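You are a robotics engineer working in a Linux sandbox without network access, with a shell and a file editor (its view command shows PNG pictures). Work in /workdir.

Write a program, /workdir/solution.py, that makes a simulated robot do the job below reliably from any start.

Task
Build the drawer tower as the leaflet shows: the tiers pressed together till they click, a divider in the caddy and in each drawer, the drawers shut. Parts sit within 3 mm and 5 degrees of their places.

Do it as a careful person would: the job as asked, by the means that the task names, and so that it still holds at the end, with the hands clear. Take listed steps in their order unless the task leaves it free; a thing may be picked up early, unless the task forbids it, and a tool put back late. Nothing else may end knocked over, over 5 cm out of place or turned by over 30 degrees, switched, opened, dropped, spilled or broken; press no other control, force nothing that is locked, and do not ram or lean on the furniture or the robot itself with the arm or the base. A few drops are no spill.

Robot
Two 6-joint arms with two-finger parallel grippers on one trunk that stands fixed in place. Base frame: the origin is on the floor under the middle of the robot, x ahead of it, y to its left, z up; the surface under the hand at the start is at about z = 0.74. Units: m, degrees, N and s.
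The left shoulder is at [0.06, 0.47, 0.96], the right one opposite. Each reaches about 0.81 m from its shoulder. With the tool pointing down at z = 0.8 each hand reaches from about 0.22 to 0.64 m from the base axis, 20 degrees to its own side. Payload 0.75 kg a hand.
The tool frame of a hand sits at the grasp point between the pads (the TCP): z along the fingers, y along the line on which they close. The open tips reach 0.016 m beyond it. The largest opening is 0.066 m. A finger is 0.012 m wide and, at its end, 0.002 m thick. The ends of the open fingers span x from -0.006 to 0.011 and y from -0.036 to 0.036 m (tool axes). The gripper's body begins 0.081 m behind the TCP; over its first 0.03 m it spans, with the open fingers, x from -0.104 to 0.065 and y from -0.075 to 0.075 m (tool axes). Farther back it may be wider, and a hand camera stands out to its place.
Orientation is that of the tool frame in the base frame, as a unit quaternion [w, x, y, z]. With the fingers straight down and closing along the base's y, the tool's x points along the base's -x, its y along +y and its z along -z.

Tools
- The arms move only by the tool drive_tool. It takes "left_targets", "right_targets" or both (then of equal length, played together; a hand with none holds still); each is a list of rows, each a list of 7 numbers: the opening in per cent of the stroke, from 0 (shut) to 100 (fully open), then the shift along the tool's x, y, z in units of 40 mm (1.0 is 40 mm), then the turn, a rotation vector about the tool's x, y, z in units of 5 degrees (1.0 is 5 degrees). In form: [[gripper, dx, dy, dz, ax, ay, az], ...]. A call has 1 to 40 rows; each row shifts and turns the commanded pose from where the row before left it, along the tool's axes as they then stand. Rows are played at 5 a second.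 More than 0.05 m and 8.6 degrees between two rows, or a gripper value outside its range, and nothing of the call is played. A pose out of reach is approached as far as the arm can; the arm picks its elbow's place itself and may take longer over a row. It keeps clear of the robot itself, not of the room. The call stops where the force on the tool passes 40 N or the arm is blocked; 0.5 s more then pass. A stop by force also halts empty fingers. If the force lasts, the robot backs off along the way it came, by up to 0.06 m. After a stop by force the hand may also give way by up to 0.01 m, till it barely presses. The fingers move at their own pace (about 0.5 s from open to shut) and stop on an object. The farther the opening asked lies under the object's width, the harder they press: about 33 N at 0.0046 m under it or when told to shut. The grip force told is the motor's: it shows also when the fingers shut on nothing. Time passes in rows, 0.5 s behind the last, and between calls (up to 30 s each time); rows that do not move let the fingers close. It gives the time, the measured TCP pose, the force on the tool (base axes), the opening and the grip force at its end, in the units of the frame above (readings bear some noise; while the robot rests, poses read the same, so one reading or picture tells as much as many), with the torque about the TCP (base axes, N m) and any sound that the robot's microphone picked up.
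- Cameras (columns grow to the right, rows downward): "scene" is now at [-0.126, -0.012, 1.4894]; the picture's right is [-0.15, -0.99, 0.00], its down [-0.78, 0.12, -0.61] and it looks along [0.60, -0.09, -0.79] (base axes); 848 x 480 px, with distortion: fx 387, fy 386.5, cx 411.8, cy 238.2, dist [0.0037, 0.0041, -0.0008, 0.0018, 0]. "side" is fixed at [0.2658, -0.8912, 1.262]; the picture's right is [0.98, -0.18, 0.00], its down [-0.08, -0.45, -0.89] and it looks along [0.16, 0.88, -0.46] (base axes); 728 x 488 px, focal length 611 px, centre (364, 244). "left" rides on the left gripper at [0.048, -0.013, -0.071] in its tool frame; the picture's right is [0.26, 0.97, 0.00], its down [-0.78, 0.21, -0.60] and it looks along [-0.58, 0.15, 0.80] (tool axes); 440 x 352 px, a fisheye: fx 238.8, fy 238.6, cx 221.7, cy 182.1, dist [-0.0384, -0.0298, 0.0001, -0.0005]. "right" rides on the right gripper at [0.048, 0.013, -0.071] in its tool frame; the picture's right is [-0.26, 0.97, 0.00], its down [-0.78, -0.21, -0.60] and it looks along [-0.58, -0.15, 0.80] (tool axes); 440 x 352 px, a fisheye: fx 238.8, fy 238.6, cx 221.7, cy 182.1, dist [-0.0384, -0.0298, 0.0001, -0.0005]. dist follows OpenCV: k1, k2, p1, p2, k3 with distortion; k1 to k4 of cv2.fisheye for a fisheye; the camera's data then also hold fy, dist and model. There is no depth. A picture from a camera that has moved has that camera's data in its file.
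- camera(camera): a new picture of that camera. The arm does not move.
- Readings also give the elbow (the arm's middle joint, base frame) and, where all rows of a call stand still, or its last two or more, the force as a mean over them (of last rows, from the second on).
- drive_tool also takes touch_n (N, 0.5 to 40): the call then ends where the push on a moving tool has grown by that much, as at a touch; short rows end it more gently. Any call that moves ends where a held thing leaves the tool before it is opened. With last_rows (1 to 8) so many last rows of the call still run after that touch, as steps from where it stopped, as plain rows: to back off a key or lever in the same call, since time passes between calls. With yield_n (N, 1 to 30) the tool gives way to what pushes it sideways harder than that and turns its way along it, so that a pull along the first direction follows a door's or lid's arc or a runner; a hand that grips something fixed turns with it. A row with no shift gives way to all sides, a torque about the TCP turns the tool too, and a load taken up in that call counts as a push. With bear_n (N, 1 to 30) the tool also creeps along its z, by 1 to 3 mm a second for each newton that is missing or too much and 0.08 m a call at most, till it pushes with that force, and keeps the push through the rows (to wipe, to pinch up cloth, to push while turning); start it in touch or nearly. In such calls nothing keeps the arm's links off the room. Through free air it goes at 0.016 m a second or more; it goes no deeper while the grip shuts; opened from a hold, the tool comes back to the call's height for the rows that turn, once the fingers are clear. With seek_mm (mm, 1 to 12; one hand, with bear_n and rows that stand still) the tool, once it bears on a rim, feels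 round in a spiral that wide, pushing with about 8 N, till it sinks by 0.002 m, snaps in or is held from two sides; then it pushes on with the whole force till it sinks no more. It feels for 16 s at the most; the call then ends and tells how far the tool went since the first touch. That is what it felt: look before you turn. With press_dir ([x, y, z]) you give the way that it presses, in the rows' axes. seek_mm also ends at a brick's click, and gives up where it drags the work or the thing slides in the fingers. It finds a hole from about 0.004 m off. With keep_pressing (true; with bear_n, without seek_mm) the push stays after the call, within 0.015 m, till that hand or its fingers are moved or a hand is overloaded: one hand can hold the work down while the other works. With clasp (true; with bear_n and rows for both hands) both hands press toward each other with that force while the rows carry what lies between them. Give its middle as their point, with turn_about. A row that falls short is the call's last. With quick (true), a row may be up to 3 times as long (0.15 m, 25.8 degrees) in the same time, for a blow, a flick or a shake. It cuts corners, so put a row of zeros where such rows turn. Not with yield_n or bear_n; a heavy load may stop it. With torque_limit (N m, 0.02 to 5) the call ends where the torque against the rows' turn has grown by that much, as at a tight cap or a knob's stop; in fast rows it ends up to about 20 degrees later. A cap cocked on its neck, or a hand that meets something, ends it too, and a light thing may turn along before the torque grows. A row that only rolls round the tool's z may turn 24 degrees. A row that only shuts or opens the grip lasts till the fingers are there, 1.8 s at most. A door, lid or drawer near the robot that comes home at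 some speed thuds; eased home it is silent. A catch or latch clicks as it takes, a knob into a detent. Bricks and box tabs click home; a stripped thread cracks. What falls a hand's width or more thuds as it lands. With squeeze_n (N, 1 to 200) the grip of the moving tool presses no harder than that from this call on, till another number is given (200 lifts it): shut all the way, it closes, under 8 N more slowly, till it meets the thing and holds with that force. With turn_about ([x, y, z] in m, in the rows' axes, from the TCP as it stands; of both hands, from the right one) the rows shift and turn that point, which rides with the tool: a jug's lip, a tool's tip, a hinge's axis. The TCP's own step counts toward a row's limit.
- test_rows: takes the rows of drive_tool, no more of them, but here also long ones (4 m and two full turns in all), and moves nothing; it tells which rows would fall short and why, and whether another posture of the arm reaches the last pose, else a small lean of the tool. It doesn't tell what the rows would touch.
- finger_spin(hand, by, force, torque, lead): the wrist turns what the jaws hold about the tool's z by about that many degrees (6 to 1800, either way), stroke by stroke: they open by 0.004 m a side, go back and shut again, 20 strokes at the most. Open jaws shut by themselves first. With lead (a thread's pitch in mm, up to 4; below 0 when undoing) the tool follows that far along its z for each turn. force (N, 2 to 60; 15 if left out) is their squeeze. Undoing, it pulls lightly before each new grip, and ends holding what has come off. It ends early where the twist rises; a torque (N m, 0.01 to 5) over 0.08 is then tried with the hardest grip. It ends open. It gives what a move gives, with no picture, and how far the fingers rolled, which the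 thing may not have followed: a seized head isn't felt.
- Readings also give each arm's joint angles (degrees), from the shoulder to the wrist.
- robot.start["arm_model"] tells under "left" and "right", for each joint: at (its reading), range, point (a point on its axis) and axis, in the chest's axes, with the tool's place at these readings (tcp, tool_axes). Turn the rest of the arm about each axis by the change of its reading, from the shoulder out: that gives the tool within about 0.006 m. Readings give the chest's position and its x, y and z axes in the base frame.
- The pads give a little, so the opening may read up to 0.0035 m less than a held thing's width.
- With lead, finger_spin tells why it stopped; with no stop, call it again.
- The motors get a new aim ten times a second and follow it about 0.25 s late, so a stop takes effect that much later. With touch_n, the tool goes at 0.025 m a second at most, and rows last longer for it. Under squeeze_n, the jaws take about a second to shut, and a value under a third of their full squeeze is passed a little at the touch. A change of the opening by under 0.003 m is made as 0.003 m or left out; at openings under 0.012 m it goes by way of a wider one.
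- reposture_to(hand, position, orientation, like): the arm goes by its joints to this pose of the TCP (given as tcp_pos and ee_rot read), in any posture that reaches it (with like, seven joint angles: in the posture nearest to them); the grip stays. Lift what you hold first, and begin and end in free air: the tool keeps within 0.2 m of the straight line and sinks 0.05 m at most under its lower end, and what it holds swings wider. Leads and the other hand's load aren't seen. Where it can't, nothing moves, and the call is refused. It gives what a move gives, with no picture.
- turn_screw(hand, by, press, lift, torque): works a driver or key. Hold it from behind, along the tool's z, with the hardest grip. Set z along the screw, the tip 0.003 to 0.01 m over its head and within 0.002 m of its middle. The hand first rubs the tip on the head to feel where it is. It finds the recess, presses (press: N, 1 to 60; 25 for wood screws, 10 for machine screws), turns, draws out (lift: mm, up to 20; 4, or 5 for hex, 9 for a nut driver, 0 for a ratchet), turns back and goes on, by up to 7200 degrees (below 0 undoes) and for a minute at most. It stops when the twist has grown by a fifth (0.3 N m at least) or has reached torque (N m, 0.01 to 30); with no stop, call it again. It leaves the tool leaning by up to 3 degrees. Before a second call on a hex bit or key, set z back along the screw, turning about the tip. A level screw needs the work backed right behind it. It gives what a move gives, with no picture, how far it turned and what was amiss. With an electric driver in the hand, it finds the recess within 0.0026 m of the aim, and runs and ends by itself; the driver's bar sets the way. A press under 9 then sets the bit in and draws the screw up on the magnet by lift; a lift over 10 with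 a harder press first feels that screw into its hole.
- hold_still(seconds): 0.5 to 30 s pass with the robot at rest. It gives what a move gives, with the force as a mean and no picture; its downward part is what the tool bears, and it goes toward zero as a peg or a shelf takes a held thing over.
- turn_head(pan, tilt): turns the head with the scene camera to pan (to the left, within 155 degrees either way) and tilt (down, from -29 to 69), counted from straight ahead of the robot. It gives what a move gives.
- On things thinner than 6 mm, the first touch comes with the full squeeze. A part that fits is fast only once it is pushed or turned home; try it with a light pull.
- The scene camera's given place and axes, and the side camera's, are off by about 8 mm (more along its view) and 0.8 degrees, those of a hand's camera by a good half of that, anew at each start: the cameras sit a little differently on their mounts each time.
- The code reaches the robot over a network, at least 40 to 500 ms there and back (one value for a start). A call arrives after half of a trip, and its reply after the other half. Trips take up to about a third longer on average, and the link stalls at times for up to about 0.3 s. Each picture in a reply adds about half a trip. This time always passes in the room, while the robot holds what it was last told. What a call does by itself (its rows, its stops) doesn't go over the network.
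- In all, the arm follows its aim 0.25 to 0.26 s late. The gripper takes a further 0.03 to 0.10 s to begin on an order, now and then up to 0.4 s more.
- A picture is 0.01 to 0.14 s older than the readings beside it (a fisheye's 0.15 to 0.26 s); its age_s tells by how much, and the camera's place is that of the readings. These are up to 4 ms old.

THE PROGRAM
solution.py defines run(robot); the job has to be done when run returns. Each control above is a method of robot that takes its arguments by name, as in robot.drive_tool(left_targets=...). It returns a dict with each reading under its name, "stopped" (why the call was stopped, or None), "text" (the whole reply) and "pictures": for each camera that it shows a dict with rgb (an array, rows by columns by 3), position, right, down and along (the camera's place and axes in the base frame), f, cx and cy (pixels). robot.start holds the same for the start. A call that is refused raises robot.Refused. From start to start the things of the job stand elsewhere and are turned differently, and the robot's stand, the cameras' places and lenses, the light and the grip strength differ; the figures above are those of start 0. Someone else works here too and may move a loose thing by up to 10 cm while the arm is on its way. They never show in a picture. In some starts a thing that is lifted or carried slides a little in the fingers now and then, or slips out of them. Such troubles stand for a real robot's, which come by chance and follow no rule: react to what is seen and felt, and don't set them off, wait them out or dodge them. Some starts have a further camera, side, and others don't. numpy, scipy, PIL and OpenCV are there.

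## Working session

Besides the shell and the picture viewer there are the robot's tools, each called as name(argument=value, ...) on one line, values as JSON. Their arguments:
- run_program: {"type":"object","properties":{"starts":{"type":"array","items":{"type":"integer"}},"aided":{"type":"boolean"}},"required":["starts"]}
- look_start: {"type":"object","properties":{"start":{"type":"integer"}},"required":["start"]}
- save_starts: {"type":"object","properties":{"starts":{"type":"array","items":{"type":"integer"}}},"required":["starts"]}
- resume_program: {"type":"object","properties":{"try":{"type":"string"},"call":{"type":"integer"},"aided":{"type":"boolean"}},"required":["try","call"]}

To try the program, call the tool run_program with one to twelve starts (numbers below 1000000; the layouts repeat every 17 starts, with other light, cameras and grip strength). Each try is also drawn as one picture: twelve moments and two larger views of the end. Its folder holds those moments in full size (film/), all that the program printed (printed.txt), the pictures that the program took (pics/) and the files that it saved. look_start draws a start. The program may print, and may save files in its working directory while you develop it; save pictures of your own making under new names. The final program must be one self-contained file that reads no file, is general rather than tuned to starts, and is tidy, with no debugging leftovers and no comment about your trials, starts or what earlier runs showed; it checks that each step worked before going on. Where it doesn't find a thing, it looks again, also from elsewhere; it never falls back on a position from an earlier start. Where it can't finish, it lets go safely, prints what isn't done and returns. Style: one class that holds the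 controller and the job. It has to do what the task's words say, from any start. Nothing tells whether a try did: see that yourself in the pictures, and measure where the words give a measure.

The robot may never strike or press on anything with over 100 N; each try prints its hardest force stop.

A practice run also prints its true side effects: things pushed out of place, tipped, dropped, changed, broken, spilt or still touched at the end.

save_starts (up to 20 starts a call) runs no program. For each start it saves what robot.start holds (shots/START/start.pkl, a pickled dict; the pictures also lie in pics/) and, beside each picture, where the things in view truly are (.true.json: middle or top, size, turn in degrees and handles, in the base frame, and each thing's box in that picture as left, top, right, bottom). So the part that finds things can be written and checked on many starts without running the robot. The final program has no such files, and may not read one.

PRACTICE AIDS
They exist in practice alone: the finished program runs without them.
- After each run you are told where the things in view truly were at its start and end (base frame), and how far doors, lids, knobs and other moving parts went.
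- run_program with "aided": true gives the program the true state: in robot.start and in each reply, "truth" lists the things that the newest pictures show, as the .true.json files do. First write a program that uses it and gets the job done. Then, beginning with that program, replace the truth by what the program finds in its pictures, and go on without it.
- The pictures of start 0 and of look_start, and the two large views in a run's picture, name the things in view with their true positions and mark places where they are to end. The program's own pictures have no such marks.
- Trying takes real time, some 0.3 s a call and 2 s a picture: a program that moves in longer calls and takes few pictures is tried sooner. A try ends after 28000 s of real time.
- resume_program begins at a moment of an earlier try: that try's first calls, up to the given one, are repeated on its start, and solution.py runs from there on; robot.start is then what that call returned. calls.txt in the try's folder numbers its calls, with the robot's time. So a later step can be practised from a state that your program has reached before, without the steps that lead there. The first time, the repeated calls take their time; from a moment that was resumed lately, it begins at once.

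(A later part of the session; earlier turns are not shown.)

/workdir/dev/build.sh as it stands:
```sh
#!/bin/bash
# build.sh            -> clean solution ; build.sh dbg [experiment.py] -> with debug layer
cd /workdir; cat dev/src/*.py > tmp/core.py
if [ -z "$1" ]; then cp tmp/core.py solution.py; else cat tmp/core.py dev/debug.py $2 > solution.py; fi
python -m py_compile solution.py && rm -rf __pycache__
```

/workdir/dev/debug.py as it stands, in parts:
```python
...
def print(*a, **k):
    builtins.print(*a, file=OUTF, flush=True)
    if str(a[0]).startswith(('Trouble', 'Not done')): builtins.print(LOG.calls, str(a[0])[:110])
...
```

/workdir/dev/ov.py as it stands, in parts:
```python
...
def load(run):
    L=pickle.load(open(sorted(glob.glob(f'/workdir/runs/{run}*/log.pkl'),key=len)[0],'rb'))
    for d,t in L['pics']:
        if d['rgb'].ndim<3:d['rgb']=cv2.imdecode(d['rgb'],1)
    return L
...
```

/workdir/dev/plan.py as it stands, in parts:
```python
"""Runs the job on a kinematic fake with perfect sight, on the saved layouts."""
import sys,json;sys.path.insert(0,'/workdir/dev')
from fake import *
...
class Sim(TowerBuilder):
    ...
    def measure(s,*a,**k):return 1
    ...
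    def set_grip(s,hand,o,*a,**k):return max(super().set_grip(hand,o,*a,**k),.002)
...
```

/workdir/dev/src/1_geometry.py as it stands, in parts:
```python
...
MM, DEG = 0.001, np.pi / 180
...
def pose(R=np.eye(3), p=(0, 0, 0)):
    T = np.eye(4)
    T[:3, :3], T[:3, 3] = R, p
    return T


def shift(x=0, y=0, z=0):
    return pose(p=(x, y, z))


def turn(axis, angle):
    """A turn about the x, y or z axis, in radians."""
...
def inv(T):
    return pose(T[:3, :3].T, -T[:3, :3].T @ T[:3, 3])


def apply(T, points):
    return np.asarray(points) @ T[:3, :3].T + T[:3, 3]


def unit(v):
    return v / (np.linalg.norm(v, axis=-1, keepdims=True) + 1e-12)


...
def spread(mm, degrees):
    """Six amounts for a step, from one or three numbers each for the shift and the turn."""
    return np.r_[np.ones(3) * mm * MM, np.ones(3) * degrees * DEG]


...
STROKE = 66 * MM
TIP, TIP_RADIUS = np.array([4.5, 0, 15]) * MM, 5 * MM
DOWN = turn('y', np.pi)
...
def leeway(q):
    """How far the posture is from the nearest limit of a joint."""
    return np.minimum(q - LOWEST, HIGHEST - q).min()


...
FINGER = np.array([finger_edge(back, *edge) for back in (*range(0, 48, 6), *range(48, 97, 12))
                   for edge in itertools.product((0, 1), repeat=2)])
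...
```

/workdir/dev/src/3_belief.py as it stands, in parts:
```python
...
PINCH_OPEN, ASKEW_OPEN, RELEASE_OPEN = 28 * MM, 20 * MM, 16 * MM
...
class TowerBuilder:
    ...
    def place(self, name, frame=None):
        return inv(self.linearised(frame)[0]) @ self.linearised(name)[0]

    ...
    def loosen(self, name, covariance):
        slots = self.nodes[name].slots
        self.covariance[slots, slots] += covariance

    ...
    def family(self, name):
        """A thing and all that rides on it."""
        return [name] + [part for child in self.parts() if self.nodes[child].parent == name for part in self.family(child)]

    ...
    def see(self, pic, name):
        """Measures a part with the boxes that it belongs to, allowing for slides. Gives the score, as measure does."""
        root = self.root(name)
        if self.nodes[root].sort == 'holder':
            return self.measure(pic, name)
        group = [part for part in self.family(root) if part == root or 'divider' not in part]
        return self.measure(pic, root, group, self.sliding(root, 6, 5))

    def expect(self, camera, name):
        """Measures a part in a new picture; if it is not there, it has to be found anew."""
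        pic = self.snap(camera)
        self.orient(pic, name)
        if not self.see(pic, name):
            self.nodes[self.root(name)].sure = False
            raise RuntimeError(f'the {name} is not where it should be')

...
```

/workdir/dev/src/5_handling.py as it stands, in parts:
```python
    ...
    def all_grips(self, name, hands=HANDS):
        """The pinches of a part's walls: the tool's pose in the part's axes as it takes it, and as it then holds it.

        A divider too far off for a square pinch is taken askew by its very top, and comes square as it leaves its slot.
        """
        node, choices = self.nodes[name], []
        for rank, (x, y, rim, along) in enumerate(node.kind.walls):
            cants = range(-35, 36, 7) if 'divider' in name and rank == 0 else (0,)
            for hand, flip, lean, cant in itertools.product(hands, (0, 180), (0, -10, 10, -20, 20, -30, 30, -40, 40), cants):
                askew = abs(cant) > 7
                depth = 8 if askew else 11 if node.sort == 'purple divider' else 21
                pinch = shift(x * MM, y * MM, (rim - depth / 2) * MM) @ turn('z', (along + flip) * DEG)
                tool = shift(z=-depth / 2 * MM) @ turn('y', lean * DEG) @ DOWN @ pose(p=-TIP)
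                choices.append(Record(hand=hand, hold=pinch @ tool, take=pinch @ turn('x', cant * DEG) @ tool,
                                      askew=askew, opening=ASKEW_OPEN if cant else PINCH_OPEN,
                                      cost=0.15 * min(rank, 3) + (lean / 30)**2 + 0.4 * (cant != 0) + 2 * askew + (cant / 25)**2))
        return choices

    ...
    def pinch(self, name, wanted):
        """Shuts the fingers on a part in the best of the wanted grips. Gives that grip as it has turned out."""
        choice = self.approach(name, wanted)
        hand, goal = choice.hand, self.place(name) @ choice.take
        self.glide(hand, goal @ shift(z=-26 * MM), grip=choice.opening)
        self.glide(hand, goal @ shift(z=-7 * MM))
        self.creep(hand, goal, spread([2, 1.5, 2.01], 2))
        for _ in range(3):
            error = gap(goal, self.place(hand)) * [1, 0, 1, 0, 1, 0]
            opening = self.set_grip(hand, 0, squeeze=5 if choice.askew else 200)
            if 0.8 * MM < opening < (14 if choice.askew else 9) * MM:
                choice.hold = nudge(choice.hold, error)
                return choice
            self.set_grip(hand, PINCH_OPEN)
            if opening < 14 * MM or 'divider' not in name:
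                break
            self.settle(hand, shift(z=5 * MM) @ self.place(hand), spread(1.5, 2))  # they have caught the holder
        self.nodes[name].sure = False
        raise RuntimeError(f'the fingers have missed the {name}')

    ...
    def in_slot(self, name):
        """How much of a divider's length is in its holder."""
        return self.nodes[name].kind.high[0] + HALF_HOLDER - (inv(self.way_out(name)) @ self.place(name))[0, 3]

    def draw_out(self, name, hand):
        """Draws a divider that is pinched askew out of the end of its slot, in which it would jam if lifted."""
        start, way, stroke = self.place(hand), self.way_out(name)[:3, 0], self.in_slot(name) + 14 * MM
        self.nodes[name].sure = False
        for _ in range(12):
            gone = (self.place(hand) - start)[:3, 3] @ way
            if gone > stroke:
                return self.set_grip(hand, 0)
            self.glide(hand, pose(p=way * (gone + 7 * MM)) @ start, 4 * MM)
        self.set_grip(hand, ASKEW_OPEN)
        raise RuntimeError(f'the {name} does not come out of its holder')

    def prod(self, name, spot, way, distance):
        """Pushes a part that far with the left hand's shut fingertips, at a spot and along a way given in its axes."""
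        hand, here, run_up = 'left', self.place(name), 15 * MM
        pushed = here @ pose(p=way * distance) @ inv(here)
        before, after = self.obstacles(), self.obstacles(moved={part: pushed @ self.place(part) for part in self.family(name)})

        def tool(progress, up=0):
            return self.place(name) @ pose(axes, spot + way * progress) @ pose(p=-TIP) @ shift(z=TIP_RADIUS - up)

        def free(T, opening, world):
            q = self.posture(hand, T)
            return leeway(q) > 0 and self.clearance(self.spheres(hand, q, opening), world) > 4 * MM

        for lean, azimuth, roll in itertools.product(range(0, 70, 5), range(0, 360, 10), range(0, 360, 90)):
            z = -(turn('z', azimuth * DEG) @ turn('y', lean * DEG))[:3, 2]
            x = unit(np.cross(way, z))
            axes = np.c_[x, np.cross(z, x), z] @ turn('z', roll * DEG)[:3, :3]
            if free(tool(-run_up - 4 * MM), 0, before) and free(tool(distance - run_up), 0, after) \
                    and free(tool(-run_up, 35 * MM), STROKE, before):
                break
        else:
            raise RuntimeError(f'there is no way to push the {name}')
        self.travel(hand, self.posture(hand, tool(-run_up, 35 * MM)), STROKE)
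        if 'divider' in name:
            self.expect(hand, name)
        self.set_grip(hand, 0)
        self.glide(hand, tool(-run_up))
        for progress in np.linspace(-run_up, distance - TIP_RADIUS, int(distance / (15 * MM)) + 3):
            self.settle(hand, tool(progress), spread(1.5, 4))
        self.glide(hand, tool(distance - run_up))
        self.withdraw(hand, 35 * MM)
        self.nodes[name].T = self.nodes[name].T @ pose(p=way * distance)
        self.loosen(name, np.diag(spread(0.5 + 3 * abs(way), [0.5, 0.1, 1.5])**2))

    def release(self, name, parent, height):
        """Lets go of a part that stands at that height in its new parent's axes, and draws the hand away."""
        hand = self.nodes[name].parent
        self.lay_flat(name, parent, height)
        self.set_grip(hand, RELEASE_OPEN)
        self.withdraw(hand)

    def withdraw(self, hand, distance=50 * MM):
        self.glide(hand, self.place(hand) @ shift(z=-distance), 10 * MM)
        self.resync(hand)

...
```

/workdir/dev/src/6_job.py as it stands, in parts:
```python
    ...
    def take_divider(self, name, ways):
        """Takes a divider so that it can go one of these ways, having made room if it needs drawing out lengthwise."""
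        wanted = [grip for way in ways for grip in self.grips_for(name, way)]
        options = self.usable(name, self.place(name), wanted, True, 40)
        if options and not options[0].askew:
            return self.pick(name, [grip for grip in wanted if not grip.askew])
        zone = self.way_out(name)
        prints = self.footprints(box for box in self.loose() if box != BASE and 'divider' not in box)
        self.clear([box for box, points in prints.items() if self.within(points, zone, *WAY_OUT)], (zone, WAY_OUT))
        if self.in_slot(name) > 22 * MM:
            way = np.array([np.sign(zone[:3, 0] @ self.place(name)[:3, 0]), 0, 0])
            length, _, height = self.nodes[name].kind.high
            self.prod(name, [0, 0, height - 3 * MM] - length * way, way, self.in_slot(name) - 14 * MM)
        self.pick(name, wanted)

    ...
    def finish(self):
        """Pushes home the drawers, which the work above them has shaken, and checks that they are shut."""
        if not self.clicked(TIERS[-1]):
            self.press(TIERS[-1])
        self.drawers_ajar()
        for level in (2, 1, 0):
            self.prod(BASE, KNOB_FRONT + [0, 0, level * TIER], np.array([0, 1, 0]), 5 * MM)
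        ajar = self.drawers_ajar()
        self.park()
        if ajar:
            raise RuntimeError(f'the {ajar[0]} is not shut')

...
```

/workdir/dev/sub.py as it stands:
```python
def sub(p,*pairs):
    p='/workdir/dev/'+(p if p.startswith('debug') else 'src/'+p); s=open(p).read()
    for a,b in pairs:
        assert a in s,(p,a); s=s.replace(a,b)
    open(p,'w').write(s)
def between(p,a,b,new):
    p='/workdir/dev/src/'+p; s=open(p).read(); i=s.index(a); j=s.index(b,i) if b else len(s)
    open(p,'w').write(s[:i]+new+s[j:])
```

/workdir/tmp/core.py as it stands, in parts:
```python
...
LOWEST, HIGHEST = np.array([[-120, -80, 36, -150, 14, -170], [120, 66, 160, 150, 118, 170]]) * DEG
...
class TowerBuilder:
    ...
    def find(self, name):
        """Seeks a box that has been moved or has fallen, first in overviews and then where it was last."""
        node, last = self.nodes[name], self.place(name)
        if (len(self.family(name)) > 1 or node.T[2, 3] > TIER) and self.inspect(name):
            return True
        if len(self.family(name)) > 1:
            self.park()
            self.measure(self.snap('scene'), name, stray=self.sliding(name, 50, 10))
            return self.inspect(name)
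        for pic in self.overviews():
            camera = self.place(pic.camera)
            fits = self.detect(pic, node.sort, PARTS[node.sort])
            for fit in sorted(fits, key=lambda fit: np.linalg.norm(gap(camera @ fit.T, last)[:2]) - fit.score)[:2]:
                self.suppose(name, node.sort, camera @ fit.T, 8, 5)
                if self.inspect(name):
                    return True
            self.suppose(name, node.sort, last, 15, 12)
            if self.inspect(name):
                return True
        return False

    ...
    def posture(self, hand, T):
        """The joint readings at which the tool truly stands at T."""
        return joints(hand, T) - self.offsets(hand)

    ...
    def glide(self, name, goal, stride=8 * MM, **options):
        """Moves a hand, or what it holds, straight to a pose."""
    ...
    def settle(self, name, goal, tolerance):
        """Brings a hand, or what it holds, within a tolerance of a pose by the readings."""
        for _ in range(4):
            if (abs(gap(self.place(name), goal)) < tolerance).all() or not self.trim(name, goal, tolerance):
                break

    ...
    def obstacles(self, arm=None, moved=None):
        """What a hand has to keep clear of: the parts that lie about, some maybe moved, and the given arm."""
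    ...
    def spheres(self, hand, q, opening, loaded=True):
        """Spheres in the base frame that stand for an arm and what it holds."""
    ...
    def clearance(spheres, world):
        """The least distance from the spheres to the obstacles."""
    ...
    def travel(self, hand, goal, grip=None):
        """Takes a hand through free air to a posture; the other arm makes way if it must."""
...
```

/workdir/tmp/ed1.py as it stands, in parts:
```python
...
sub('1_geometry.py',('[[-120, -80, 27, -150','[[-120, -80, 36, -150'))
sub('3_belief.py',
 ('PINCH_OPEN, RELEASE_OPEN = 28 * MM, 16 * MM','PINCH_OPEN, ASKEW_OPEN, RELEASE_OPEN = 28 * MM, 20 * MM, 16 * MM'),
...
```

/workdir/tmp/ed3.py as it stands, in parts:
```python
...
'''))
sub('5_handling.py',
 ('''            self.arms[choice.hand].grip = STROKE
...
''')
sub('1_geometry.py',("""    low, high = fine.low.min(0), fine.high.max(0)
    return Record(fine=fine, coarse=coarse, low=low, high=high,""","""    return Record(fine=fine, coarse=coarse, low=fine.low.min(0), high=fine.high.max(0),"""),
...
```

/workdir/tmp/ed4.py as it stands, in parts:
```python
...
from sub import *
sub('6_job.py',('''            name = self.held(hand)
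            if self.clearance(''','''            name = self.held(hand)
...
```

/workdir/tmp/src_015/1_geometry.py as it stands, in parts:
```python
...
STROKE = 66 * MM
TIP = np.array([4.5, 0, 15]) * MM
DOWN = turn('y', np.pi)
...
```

View /workdir/tmp/ov.png

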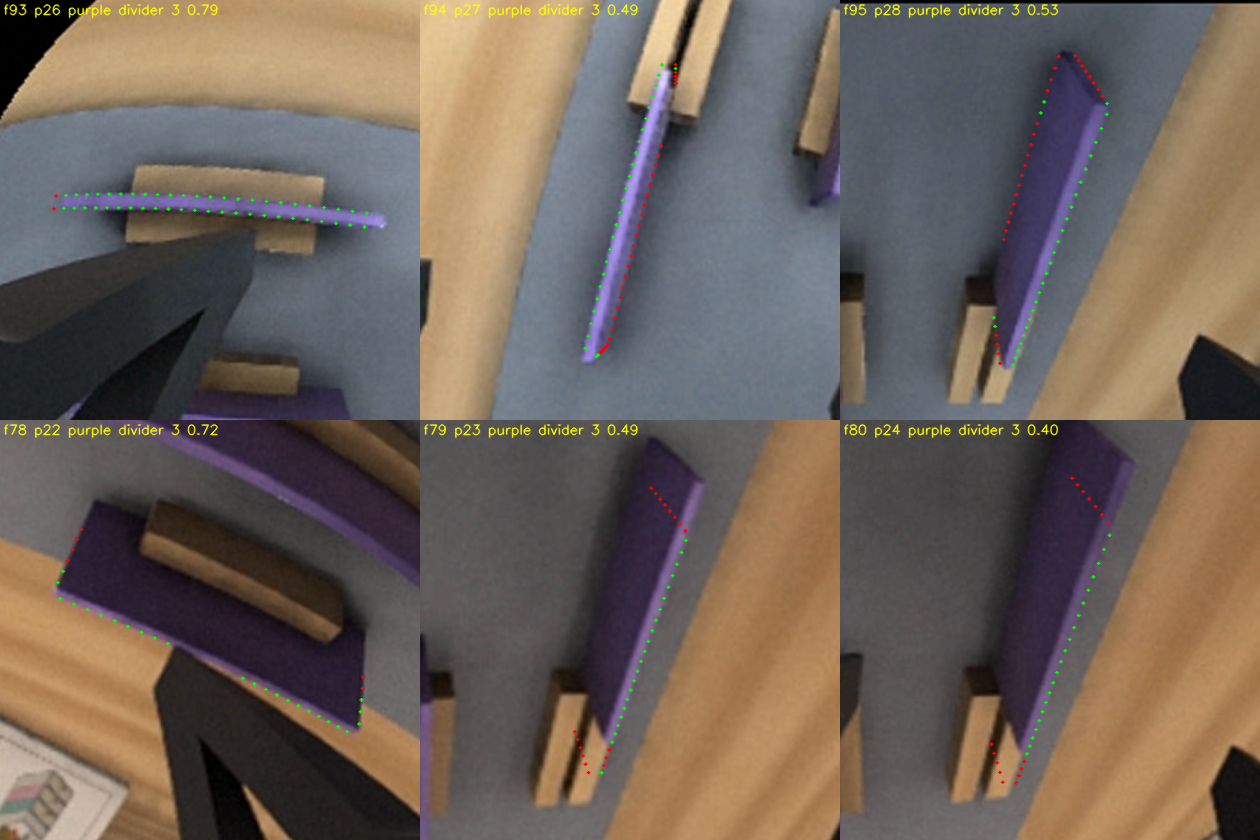

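```bash
cd /workdir; python - <<'E'
import pickle,numpy as np
for r in (18,21,29):
    L=pickle.load(open(f'/workdir/runs/032_start{r}/log.pkl','rb'));M=L['moves']
    i=[k for k,m in enumerate(M) if m[2].get('squeeze_n')==5][0]
    print(r)
    for m in M[i:i+8]:print('  ',np.round(np.array(m[3]['left_tcp_pos'])*1e3),m[3]['left_opening'],m[3]['left_finger_force'],m[3]['left_force'],m[3]['left_wrist_torque'])
E
```

```text
18
   [620. 151. 787.] 0.0042 7.3 [2.3, -0.4, 3.2] [0.06, 0.41, 0.04]
   [619. 152. 787.] 0.0042 6.3 [17.2, -10.8, -3.2] [0.09, 0.03, 0.02]
   [618. 153. 788.] 0.0043 6.3 [16.7, -12.2, -5.4] [-0.1, 0.22, 0.02]
   [618. 153. 788.] 0.0042 5.9 [4.7, -5.9, 1.7] [0.1, 0.27, 0.02]
   [618. 153. 788.] 0.0042 6.3 [11.7, -12.0, 2.4] [0.13, 0.26, 0.01]
   [618. 153. 788.] 0.0042 6.5 [-11.1, -1.4, 0.2] [-0.05, -0.2, -0.02]
   [619. 160. 784.] 0.0045 6.2 [13.4, -13.0, 0.6] [-0.12, 0.34, 0.06]
   [620. 164. 785.] 0.0046 5.9 [25.6, -20.2, -8.7] [0.12, 0.23, 0.04]
21
   [655. 221. 789.] 0.0042 5.8 [-4.8, 1.7, 2.7] [-0.06, 0.24, 0.0]
   [655. 222. 789.] 0.0042 5.9 [27.4, -10.3, -6.6] [0.13, 0.24, -0.08]
   [652. 222. 791.] 0.0042 7.2 [-14.0, 1.6, 0.1] [0.02, -0.16, 0.13]
   [653. 223. 789.] 0.0042 6.5 [23.4, -10.8, -3.6] [-0.09, 0.33, -0.05]
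   [652. 224. 790.] 0.0046 6.8 [9.6, -8.5, -5.8] [-0.21, -0.21, 0.17]
   [653. 226. 790.] 0.0042 5.4 [-18.5, 0.3, 3.2] [-0.21, -0.19, 0.12]
   [666. 266. 785.] 0.0024 4.5 [23.2, -4.4, -0.8] [-0.03, 0.15, -0.05]
   [666. 266. 785.] 0.0018 33.0 [24.1, -5.8, 0.5] [0.05, 0.2, -0.11]
29
   [657. 181. 787.] 0.0061 6.4 [0.5, 0.7, 2.6] [0.11, 0.4, -0.05]
   [656. 181. 787.] 0.0061 7.0 [27.1, -11.6, -7.5] [0.19, 0.35, -0.1]
   [656. 181. 787.] 0.0061 6.2 [22.5, -10.8, -7.7] [0.1, -0.06, 0.09]
   [656. 181. 787.] 0.0061 7.1 [28.4, -15.5, -8.9] [-0.02, 0.13, -0.05]
   [656. 182. 788.] 0.0061 6.6 [2.7, -5.0, -8.9] [-0.31, -0.28, 0.17]
   [656. 183. 788.] 0.0058 5.7 [25.9, -15.4, -6.7] [0.08, 0.33, -0.15]
   [659. 193. 788.] 0.0058 6.1 [24.2, -13.3, 0.1] [-0.09, 0.34, -0.09]
   [672. 229. 786.] 0.0026 7.5 [25.5, -6.9, 0.3] [0.18, 0.3, -0.13]
```

```bash
cd /workdir
cat > tmp/ed.py <<'E'
import sys; sys.path.insert(0,'/workdir/dev')
from sub import *
between('5_handling.py',"    def prod(self","    def release(self",'''    def prod(self, name, spot, way, distance):
        """Pushes a part that far with the left hand's shut fingertips, at a spot and along a way given in its axes."""
        hand, here, run_up = 'left', self.place(name), 9 * MM
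        pushed = here @ pose(p=way * distance) @ inv(here)
        before, after = self.obstacles(), self.obstacles(moved={part: pushed @ self.place(part) for part in self.family(name)})

        def tool(progress, up=0):
            T = pose(axes) @ pose(p=-TIP) @ shift(z=6 * MM)
            fingers = apply(T, np.vstack([FINGER, FINGER * [1, -1, 1]]))
            lead = (fingers[fingers[:, 2] < 5 * MM] @ way).max()
            return self.place(name) @ pose(p=spot + way * (progress - lead)) @ T @ shift(z=-up)

        def free(T, opening, world):
            q = self.posture(hand, T)
            return leeway(q) > 2 * DEG and q[2] > 46 * DEG and self.clearance(self.spheres(hand, q, opening), world) > 4 * MM

        for lean, azimuth, roll in itertools.product(range(0, 70, 5), range(0, 360, 10), range(0, 360, 90)):
            z = -(turn('z', azimuth * DEG) @ turn('y', lean * DEG))[:3, 2]
            x = unit(np.cross(way, z))
            axes = np.c_[x, np.cross(z, x), z] @ turn('z', roll * DEG)[:3, :3]
            if free(tool(-run_up), 0, before) and free(tool(distance - run_up), 0, after) \\
                    and free(tool(-run_up, 30 * MM), STROKE, before):
                break
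        else:
            raise RuntimeError(f'there is no way to push the {name}')
        self.travel(hand, self.posture(hand, tool(-run_up, 30 * MM)), STROKE)
        if 'divider' in name:
            self.expect(hand, name)
        self.set_grip(hand, 0)
        self.glide(hand, tool(-run_up, 4 * MM))
        self.settle(hand, tool(-run_up), spread(2, 1.5))
        for progress in np.linspace(0, distance, int(distance / (14 * MM)) + 2):
            self.glide(hand, tool(progress), 4 * MM)
        self.glide(hand, tool(distance - run_up, 4 * MM))
        self.withdraw(hand, 35 * MM)
        self.nodes[name].T = self.nodes[name].T @ pose(p=way * distance)
        self.loosen(name, np.diag(spread(0.5 + 5 * abs(way), [1, 0.1, 2])**2))

''')
sub('1_geometry.py',("TIP, TIP_RADIUS = np.array([4.5, 0, 15]) * MM, 5 * MM","TIP = np.array([4.5, 0, 15]) * MM"))
sub('5_handling.py',("askew = abs(cant) > 7","askew = cant != 0"),
("opening=ASKEW_OPEN if cant else","opening=ASKEW_OPEN if askew else"),
(" + 0.4 * (cant != 0) + 2 * askew"," + 2.4 * askew"),
("squeeze=5 if","squeeze=3 if"),
("(gone + 7 * MM)","(gone + 8 * MM)"))
sub('3_belief.py',("""            return self.measure(pic, name)
        group""","""            return self.measure(pic, name, stray=np.diag(spread([10, 3, 0], 0)**2) if self.in_slot(name) < 50 * MM else None)
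        group"""))
sub('6_job.py',("self.in_slot(name) > 22 * MM","self.in_slot(name) > 26 * MM"),("np.array([0, 1, 0]), 5 * MM)","np.array([0, 1, 0]), 6 * MM)"))
E
python tmp/ed.py && dev/build.sh dbg && cd tmp/p && (python ../../dev/plan.py 11 2 0 10 & python ../../dev/plan.py 12 4 13 14; wait) | uniq | cut -c1-330
```

```text
Trouble: there is no way to push the purple divider 3.
Not done: the divider in the teal casing, the caddy on the teal casing, the divider in the caddy, shutting the drawers.
11 tea:r0 whi:r10 SITE 0.41 -0.02 180; dra:l0 pur:l20 pin:r0 dra:l10 dra:l0 PROD30q59,2,36 pur:l20c13 tea:r0 dra:l0 done 9 troubles 7 24s
12 dra:l20 whi:l20 SITE 0.42 -0.00 180; dra:r0 dra:l10 pur:l20 pin:r0 dra:l0 dra:l10 PROD25q59,-10,43 pur:l20c7 tea:r10 dra:l0 PROD40q61,8,23 pur:l20c20 cad:r10 yel:r30 PROD0q70,0,74 PROD20q82,-23,57 PROD30q91,-40,44 done 13 troubles 0 29s
4 tea:r10 whi:l20 SITE 0.42 -0.00 180; dra:l0 pur:l10 pin:r0 dra:l0 pur:l20 tea:r10 dra:l0 PROD35q59,-18,33 pur:l20c13 cad:r10 yel:r30 PROD0q69,-0,74 PROD20q81,-23,58 PROD30q90,-41,44 done 13 troubles 0 20s
2 dra:r20 whi:r0 SITE 0.38 -0.01 170; dra:r20 dra:l0 pur:l10 pin:r0 dra:l0 PROD25q59,-6,42 pur:l10c14 tea:r0 dra:l0 PROD40q59,2,24 pur:l20c20 cad:r0 yel:r20 PROD0q73,-0,73 PROD20q82,-23,60 PROD30q90,-40,48 done 13 troubles 0 32s
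13 whi:l10 SITE 0.36 -0.00 180; dra:l0 pur:l0 pin:r0 dra:l0 pur:l10 tea:r0 dra:l0 PROD25q61,-11,43 pur:l10c14 cad:r0 yel:r20 PROD0q83,-0,68 PROD20q95,-24,50 PROD30q103,-46,37 done 13 troubles 0 27s
0 whi:r0 SITE 0.35 0.00 170; dra:l0 pur:l0 pin:r0 dra:l0 pur:l20 tea:r0 dra:l0 PROD30q57,-23,43 pur:l10c14 cad:r0 yel:r20 PROD0q83,-0,68 PROD20q92,-24,55 PROD30q99,-43,44 done 13 troubles 0 22s
10 dra:l0 tea:r0 whi:l20 SITE 0.41 -0.00 180; dra:l0 pur:l10 pin:r0 dra:l0 pur:l10 tea:r0 dra:l10 PROD25q60,-9,42 pur:l30 cad:r20 yel:r30 PROD0q73,-0,73 PROD20q85,-23,56 PROD30q94,-42,42 done 13 troubles 0 32s
14 tea:r0 dra:r10 whi:r0 SITE 0.35 -0.00 180; dra:r20 dra:l0 pur:l0 pin:r0 dra:l0 pur:l10 tea:r0 dra:l0 PROD25q61,-10,42 pur:l20 cad:r0 yel:r20 PROD0q86,-0,67 PROD20q99,-25,48 PROD30q107,-48,35 done 13 troubles 0 40s
```

```bash
cd /workdir; cat > tmp/ed.py <<'E'
import sys; sys.path.insert(0,'/workdir/dev')
from sub import *
sub('5_handling.py',("return leeway(q) > 2 * DEG and q[2] > 46 * DEG and self.clearance(self.spheres(hand, q, opening), world) > 4 * MM",
"""return leeway(q) > ease * DEG and q[2] > LOWEST[2] + 5 * ease * DEG \\
                and self.clearance(self.spheres(hand, q, opening), world) > 4 * MM"""),
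("for lean, azimuth, roll in itertools.product(range(0, 70, 5)","for ease, lean, azimuth, roll in itertools.product((2, 1, 0), range(0, 70, 5)"))
E
python tmp/ed.py && dev/build.sh dbg && cd tmp/p && (python ../../dev/plan.py 11 & python ../../dev/plan.py 9; wait) | uniq | cut -c1-330
```

```text
9 whi:l10 SITE 0.41 0.01 180; dra:l0 pur:l10 pin:r0 dra:l0 pur:l10 tea:r10 dra:l0 pur:l30 cad:r10 yel:r30 PROD0q77,-0,71 PROD20q88,-24,55 PROD30q96,-43,42 done 13 troubles 0 19s
Trouble: there is no way to push the purple divider 3.
Not done: the divider in the teal casing, the caddy on the teal casing, the divider in the caddy, shutting the drawers.
11 tea:r0 whi:r10 SITE 0.41 -0.02 180; dra:l0 pur:l20 pin:r0 dra:l10 dra:l0 PROD30q59,2,36 pur:l20c13 tea:r0 dra:l0 done 9 troubles 7 30s
```

```bash
cd /workdir; cat > tmp/ed.py <<'E'
import sys; sys.path.insert(0,'/workdir/dev')
from sub import *
sub('5_handling.py',("product((2, 1, 0), range(0, 70, 5)","product((2, 0, -2), range(0, 70, 4)"),
("            raise RuntimeError(f'there is no way to push the {name}')","            return False"),
("""[1, 0.1, 2])**2))
""","""[1, 0.1, 2])**2))
        return True
"""),
("""at a spot and along a way given in its axes.\"\"\"""","""at a spot and along a way given in its axes.

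        Tells whether the hand could get there.
        \"\"\""""),
("        for _ in range(12):\n            gone","        for _ in range(int(stroke / (6 * MM)) + 8):\n            gone"))
E
python tmp/ed.py && dev/build.sh dbg && cd tmp/p && (python ../../dev/plan.py 11 & python ../../dev/plan.py 15; wait) | uniq | cut -c1-330
```

```text
11 tea:r0 whi:r10 SITE 0.41 -0.02 180; dra:l0 pur:l20 pin:r0 dra:l10 dra:l0 PROD32q58,-8,35 pur:l20c13 tea:r0 dra:l0 PROD48q59,4,14 pur:l20c26 cad:r0 yel:r20 PROD0q69,-0,74 PROD20q82,-23,56 PROD32q74,-36,65 done 13 troubles 0 29s
15 tea:r0 whi:l10 SITE 0.38 -0.02 180; dra:l0 pur:l10 pin:r0 dra:l0 pur:l20 tea:r0 dra:l0 PROD28q57,-9,40 pur:l20c13 cad:r0 yel:r20 PROD0q76,-0,71 PROD20q89,-23,53 PROD32q82,-37,61 done 13 troubles 0 30s
```

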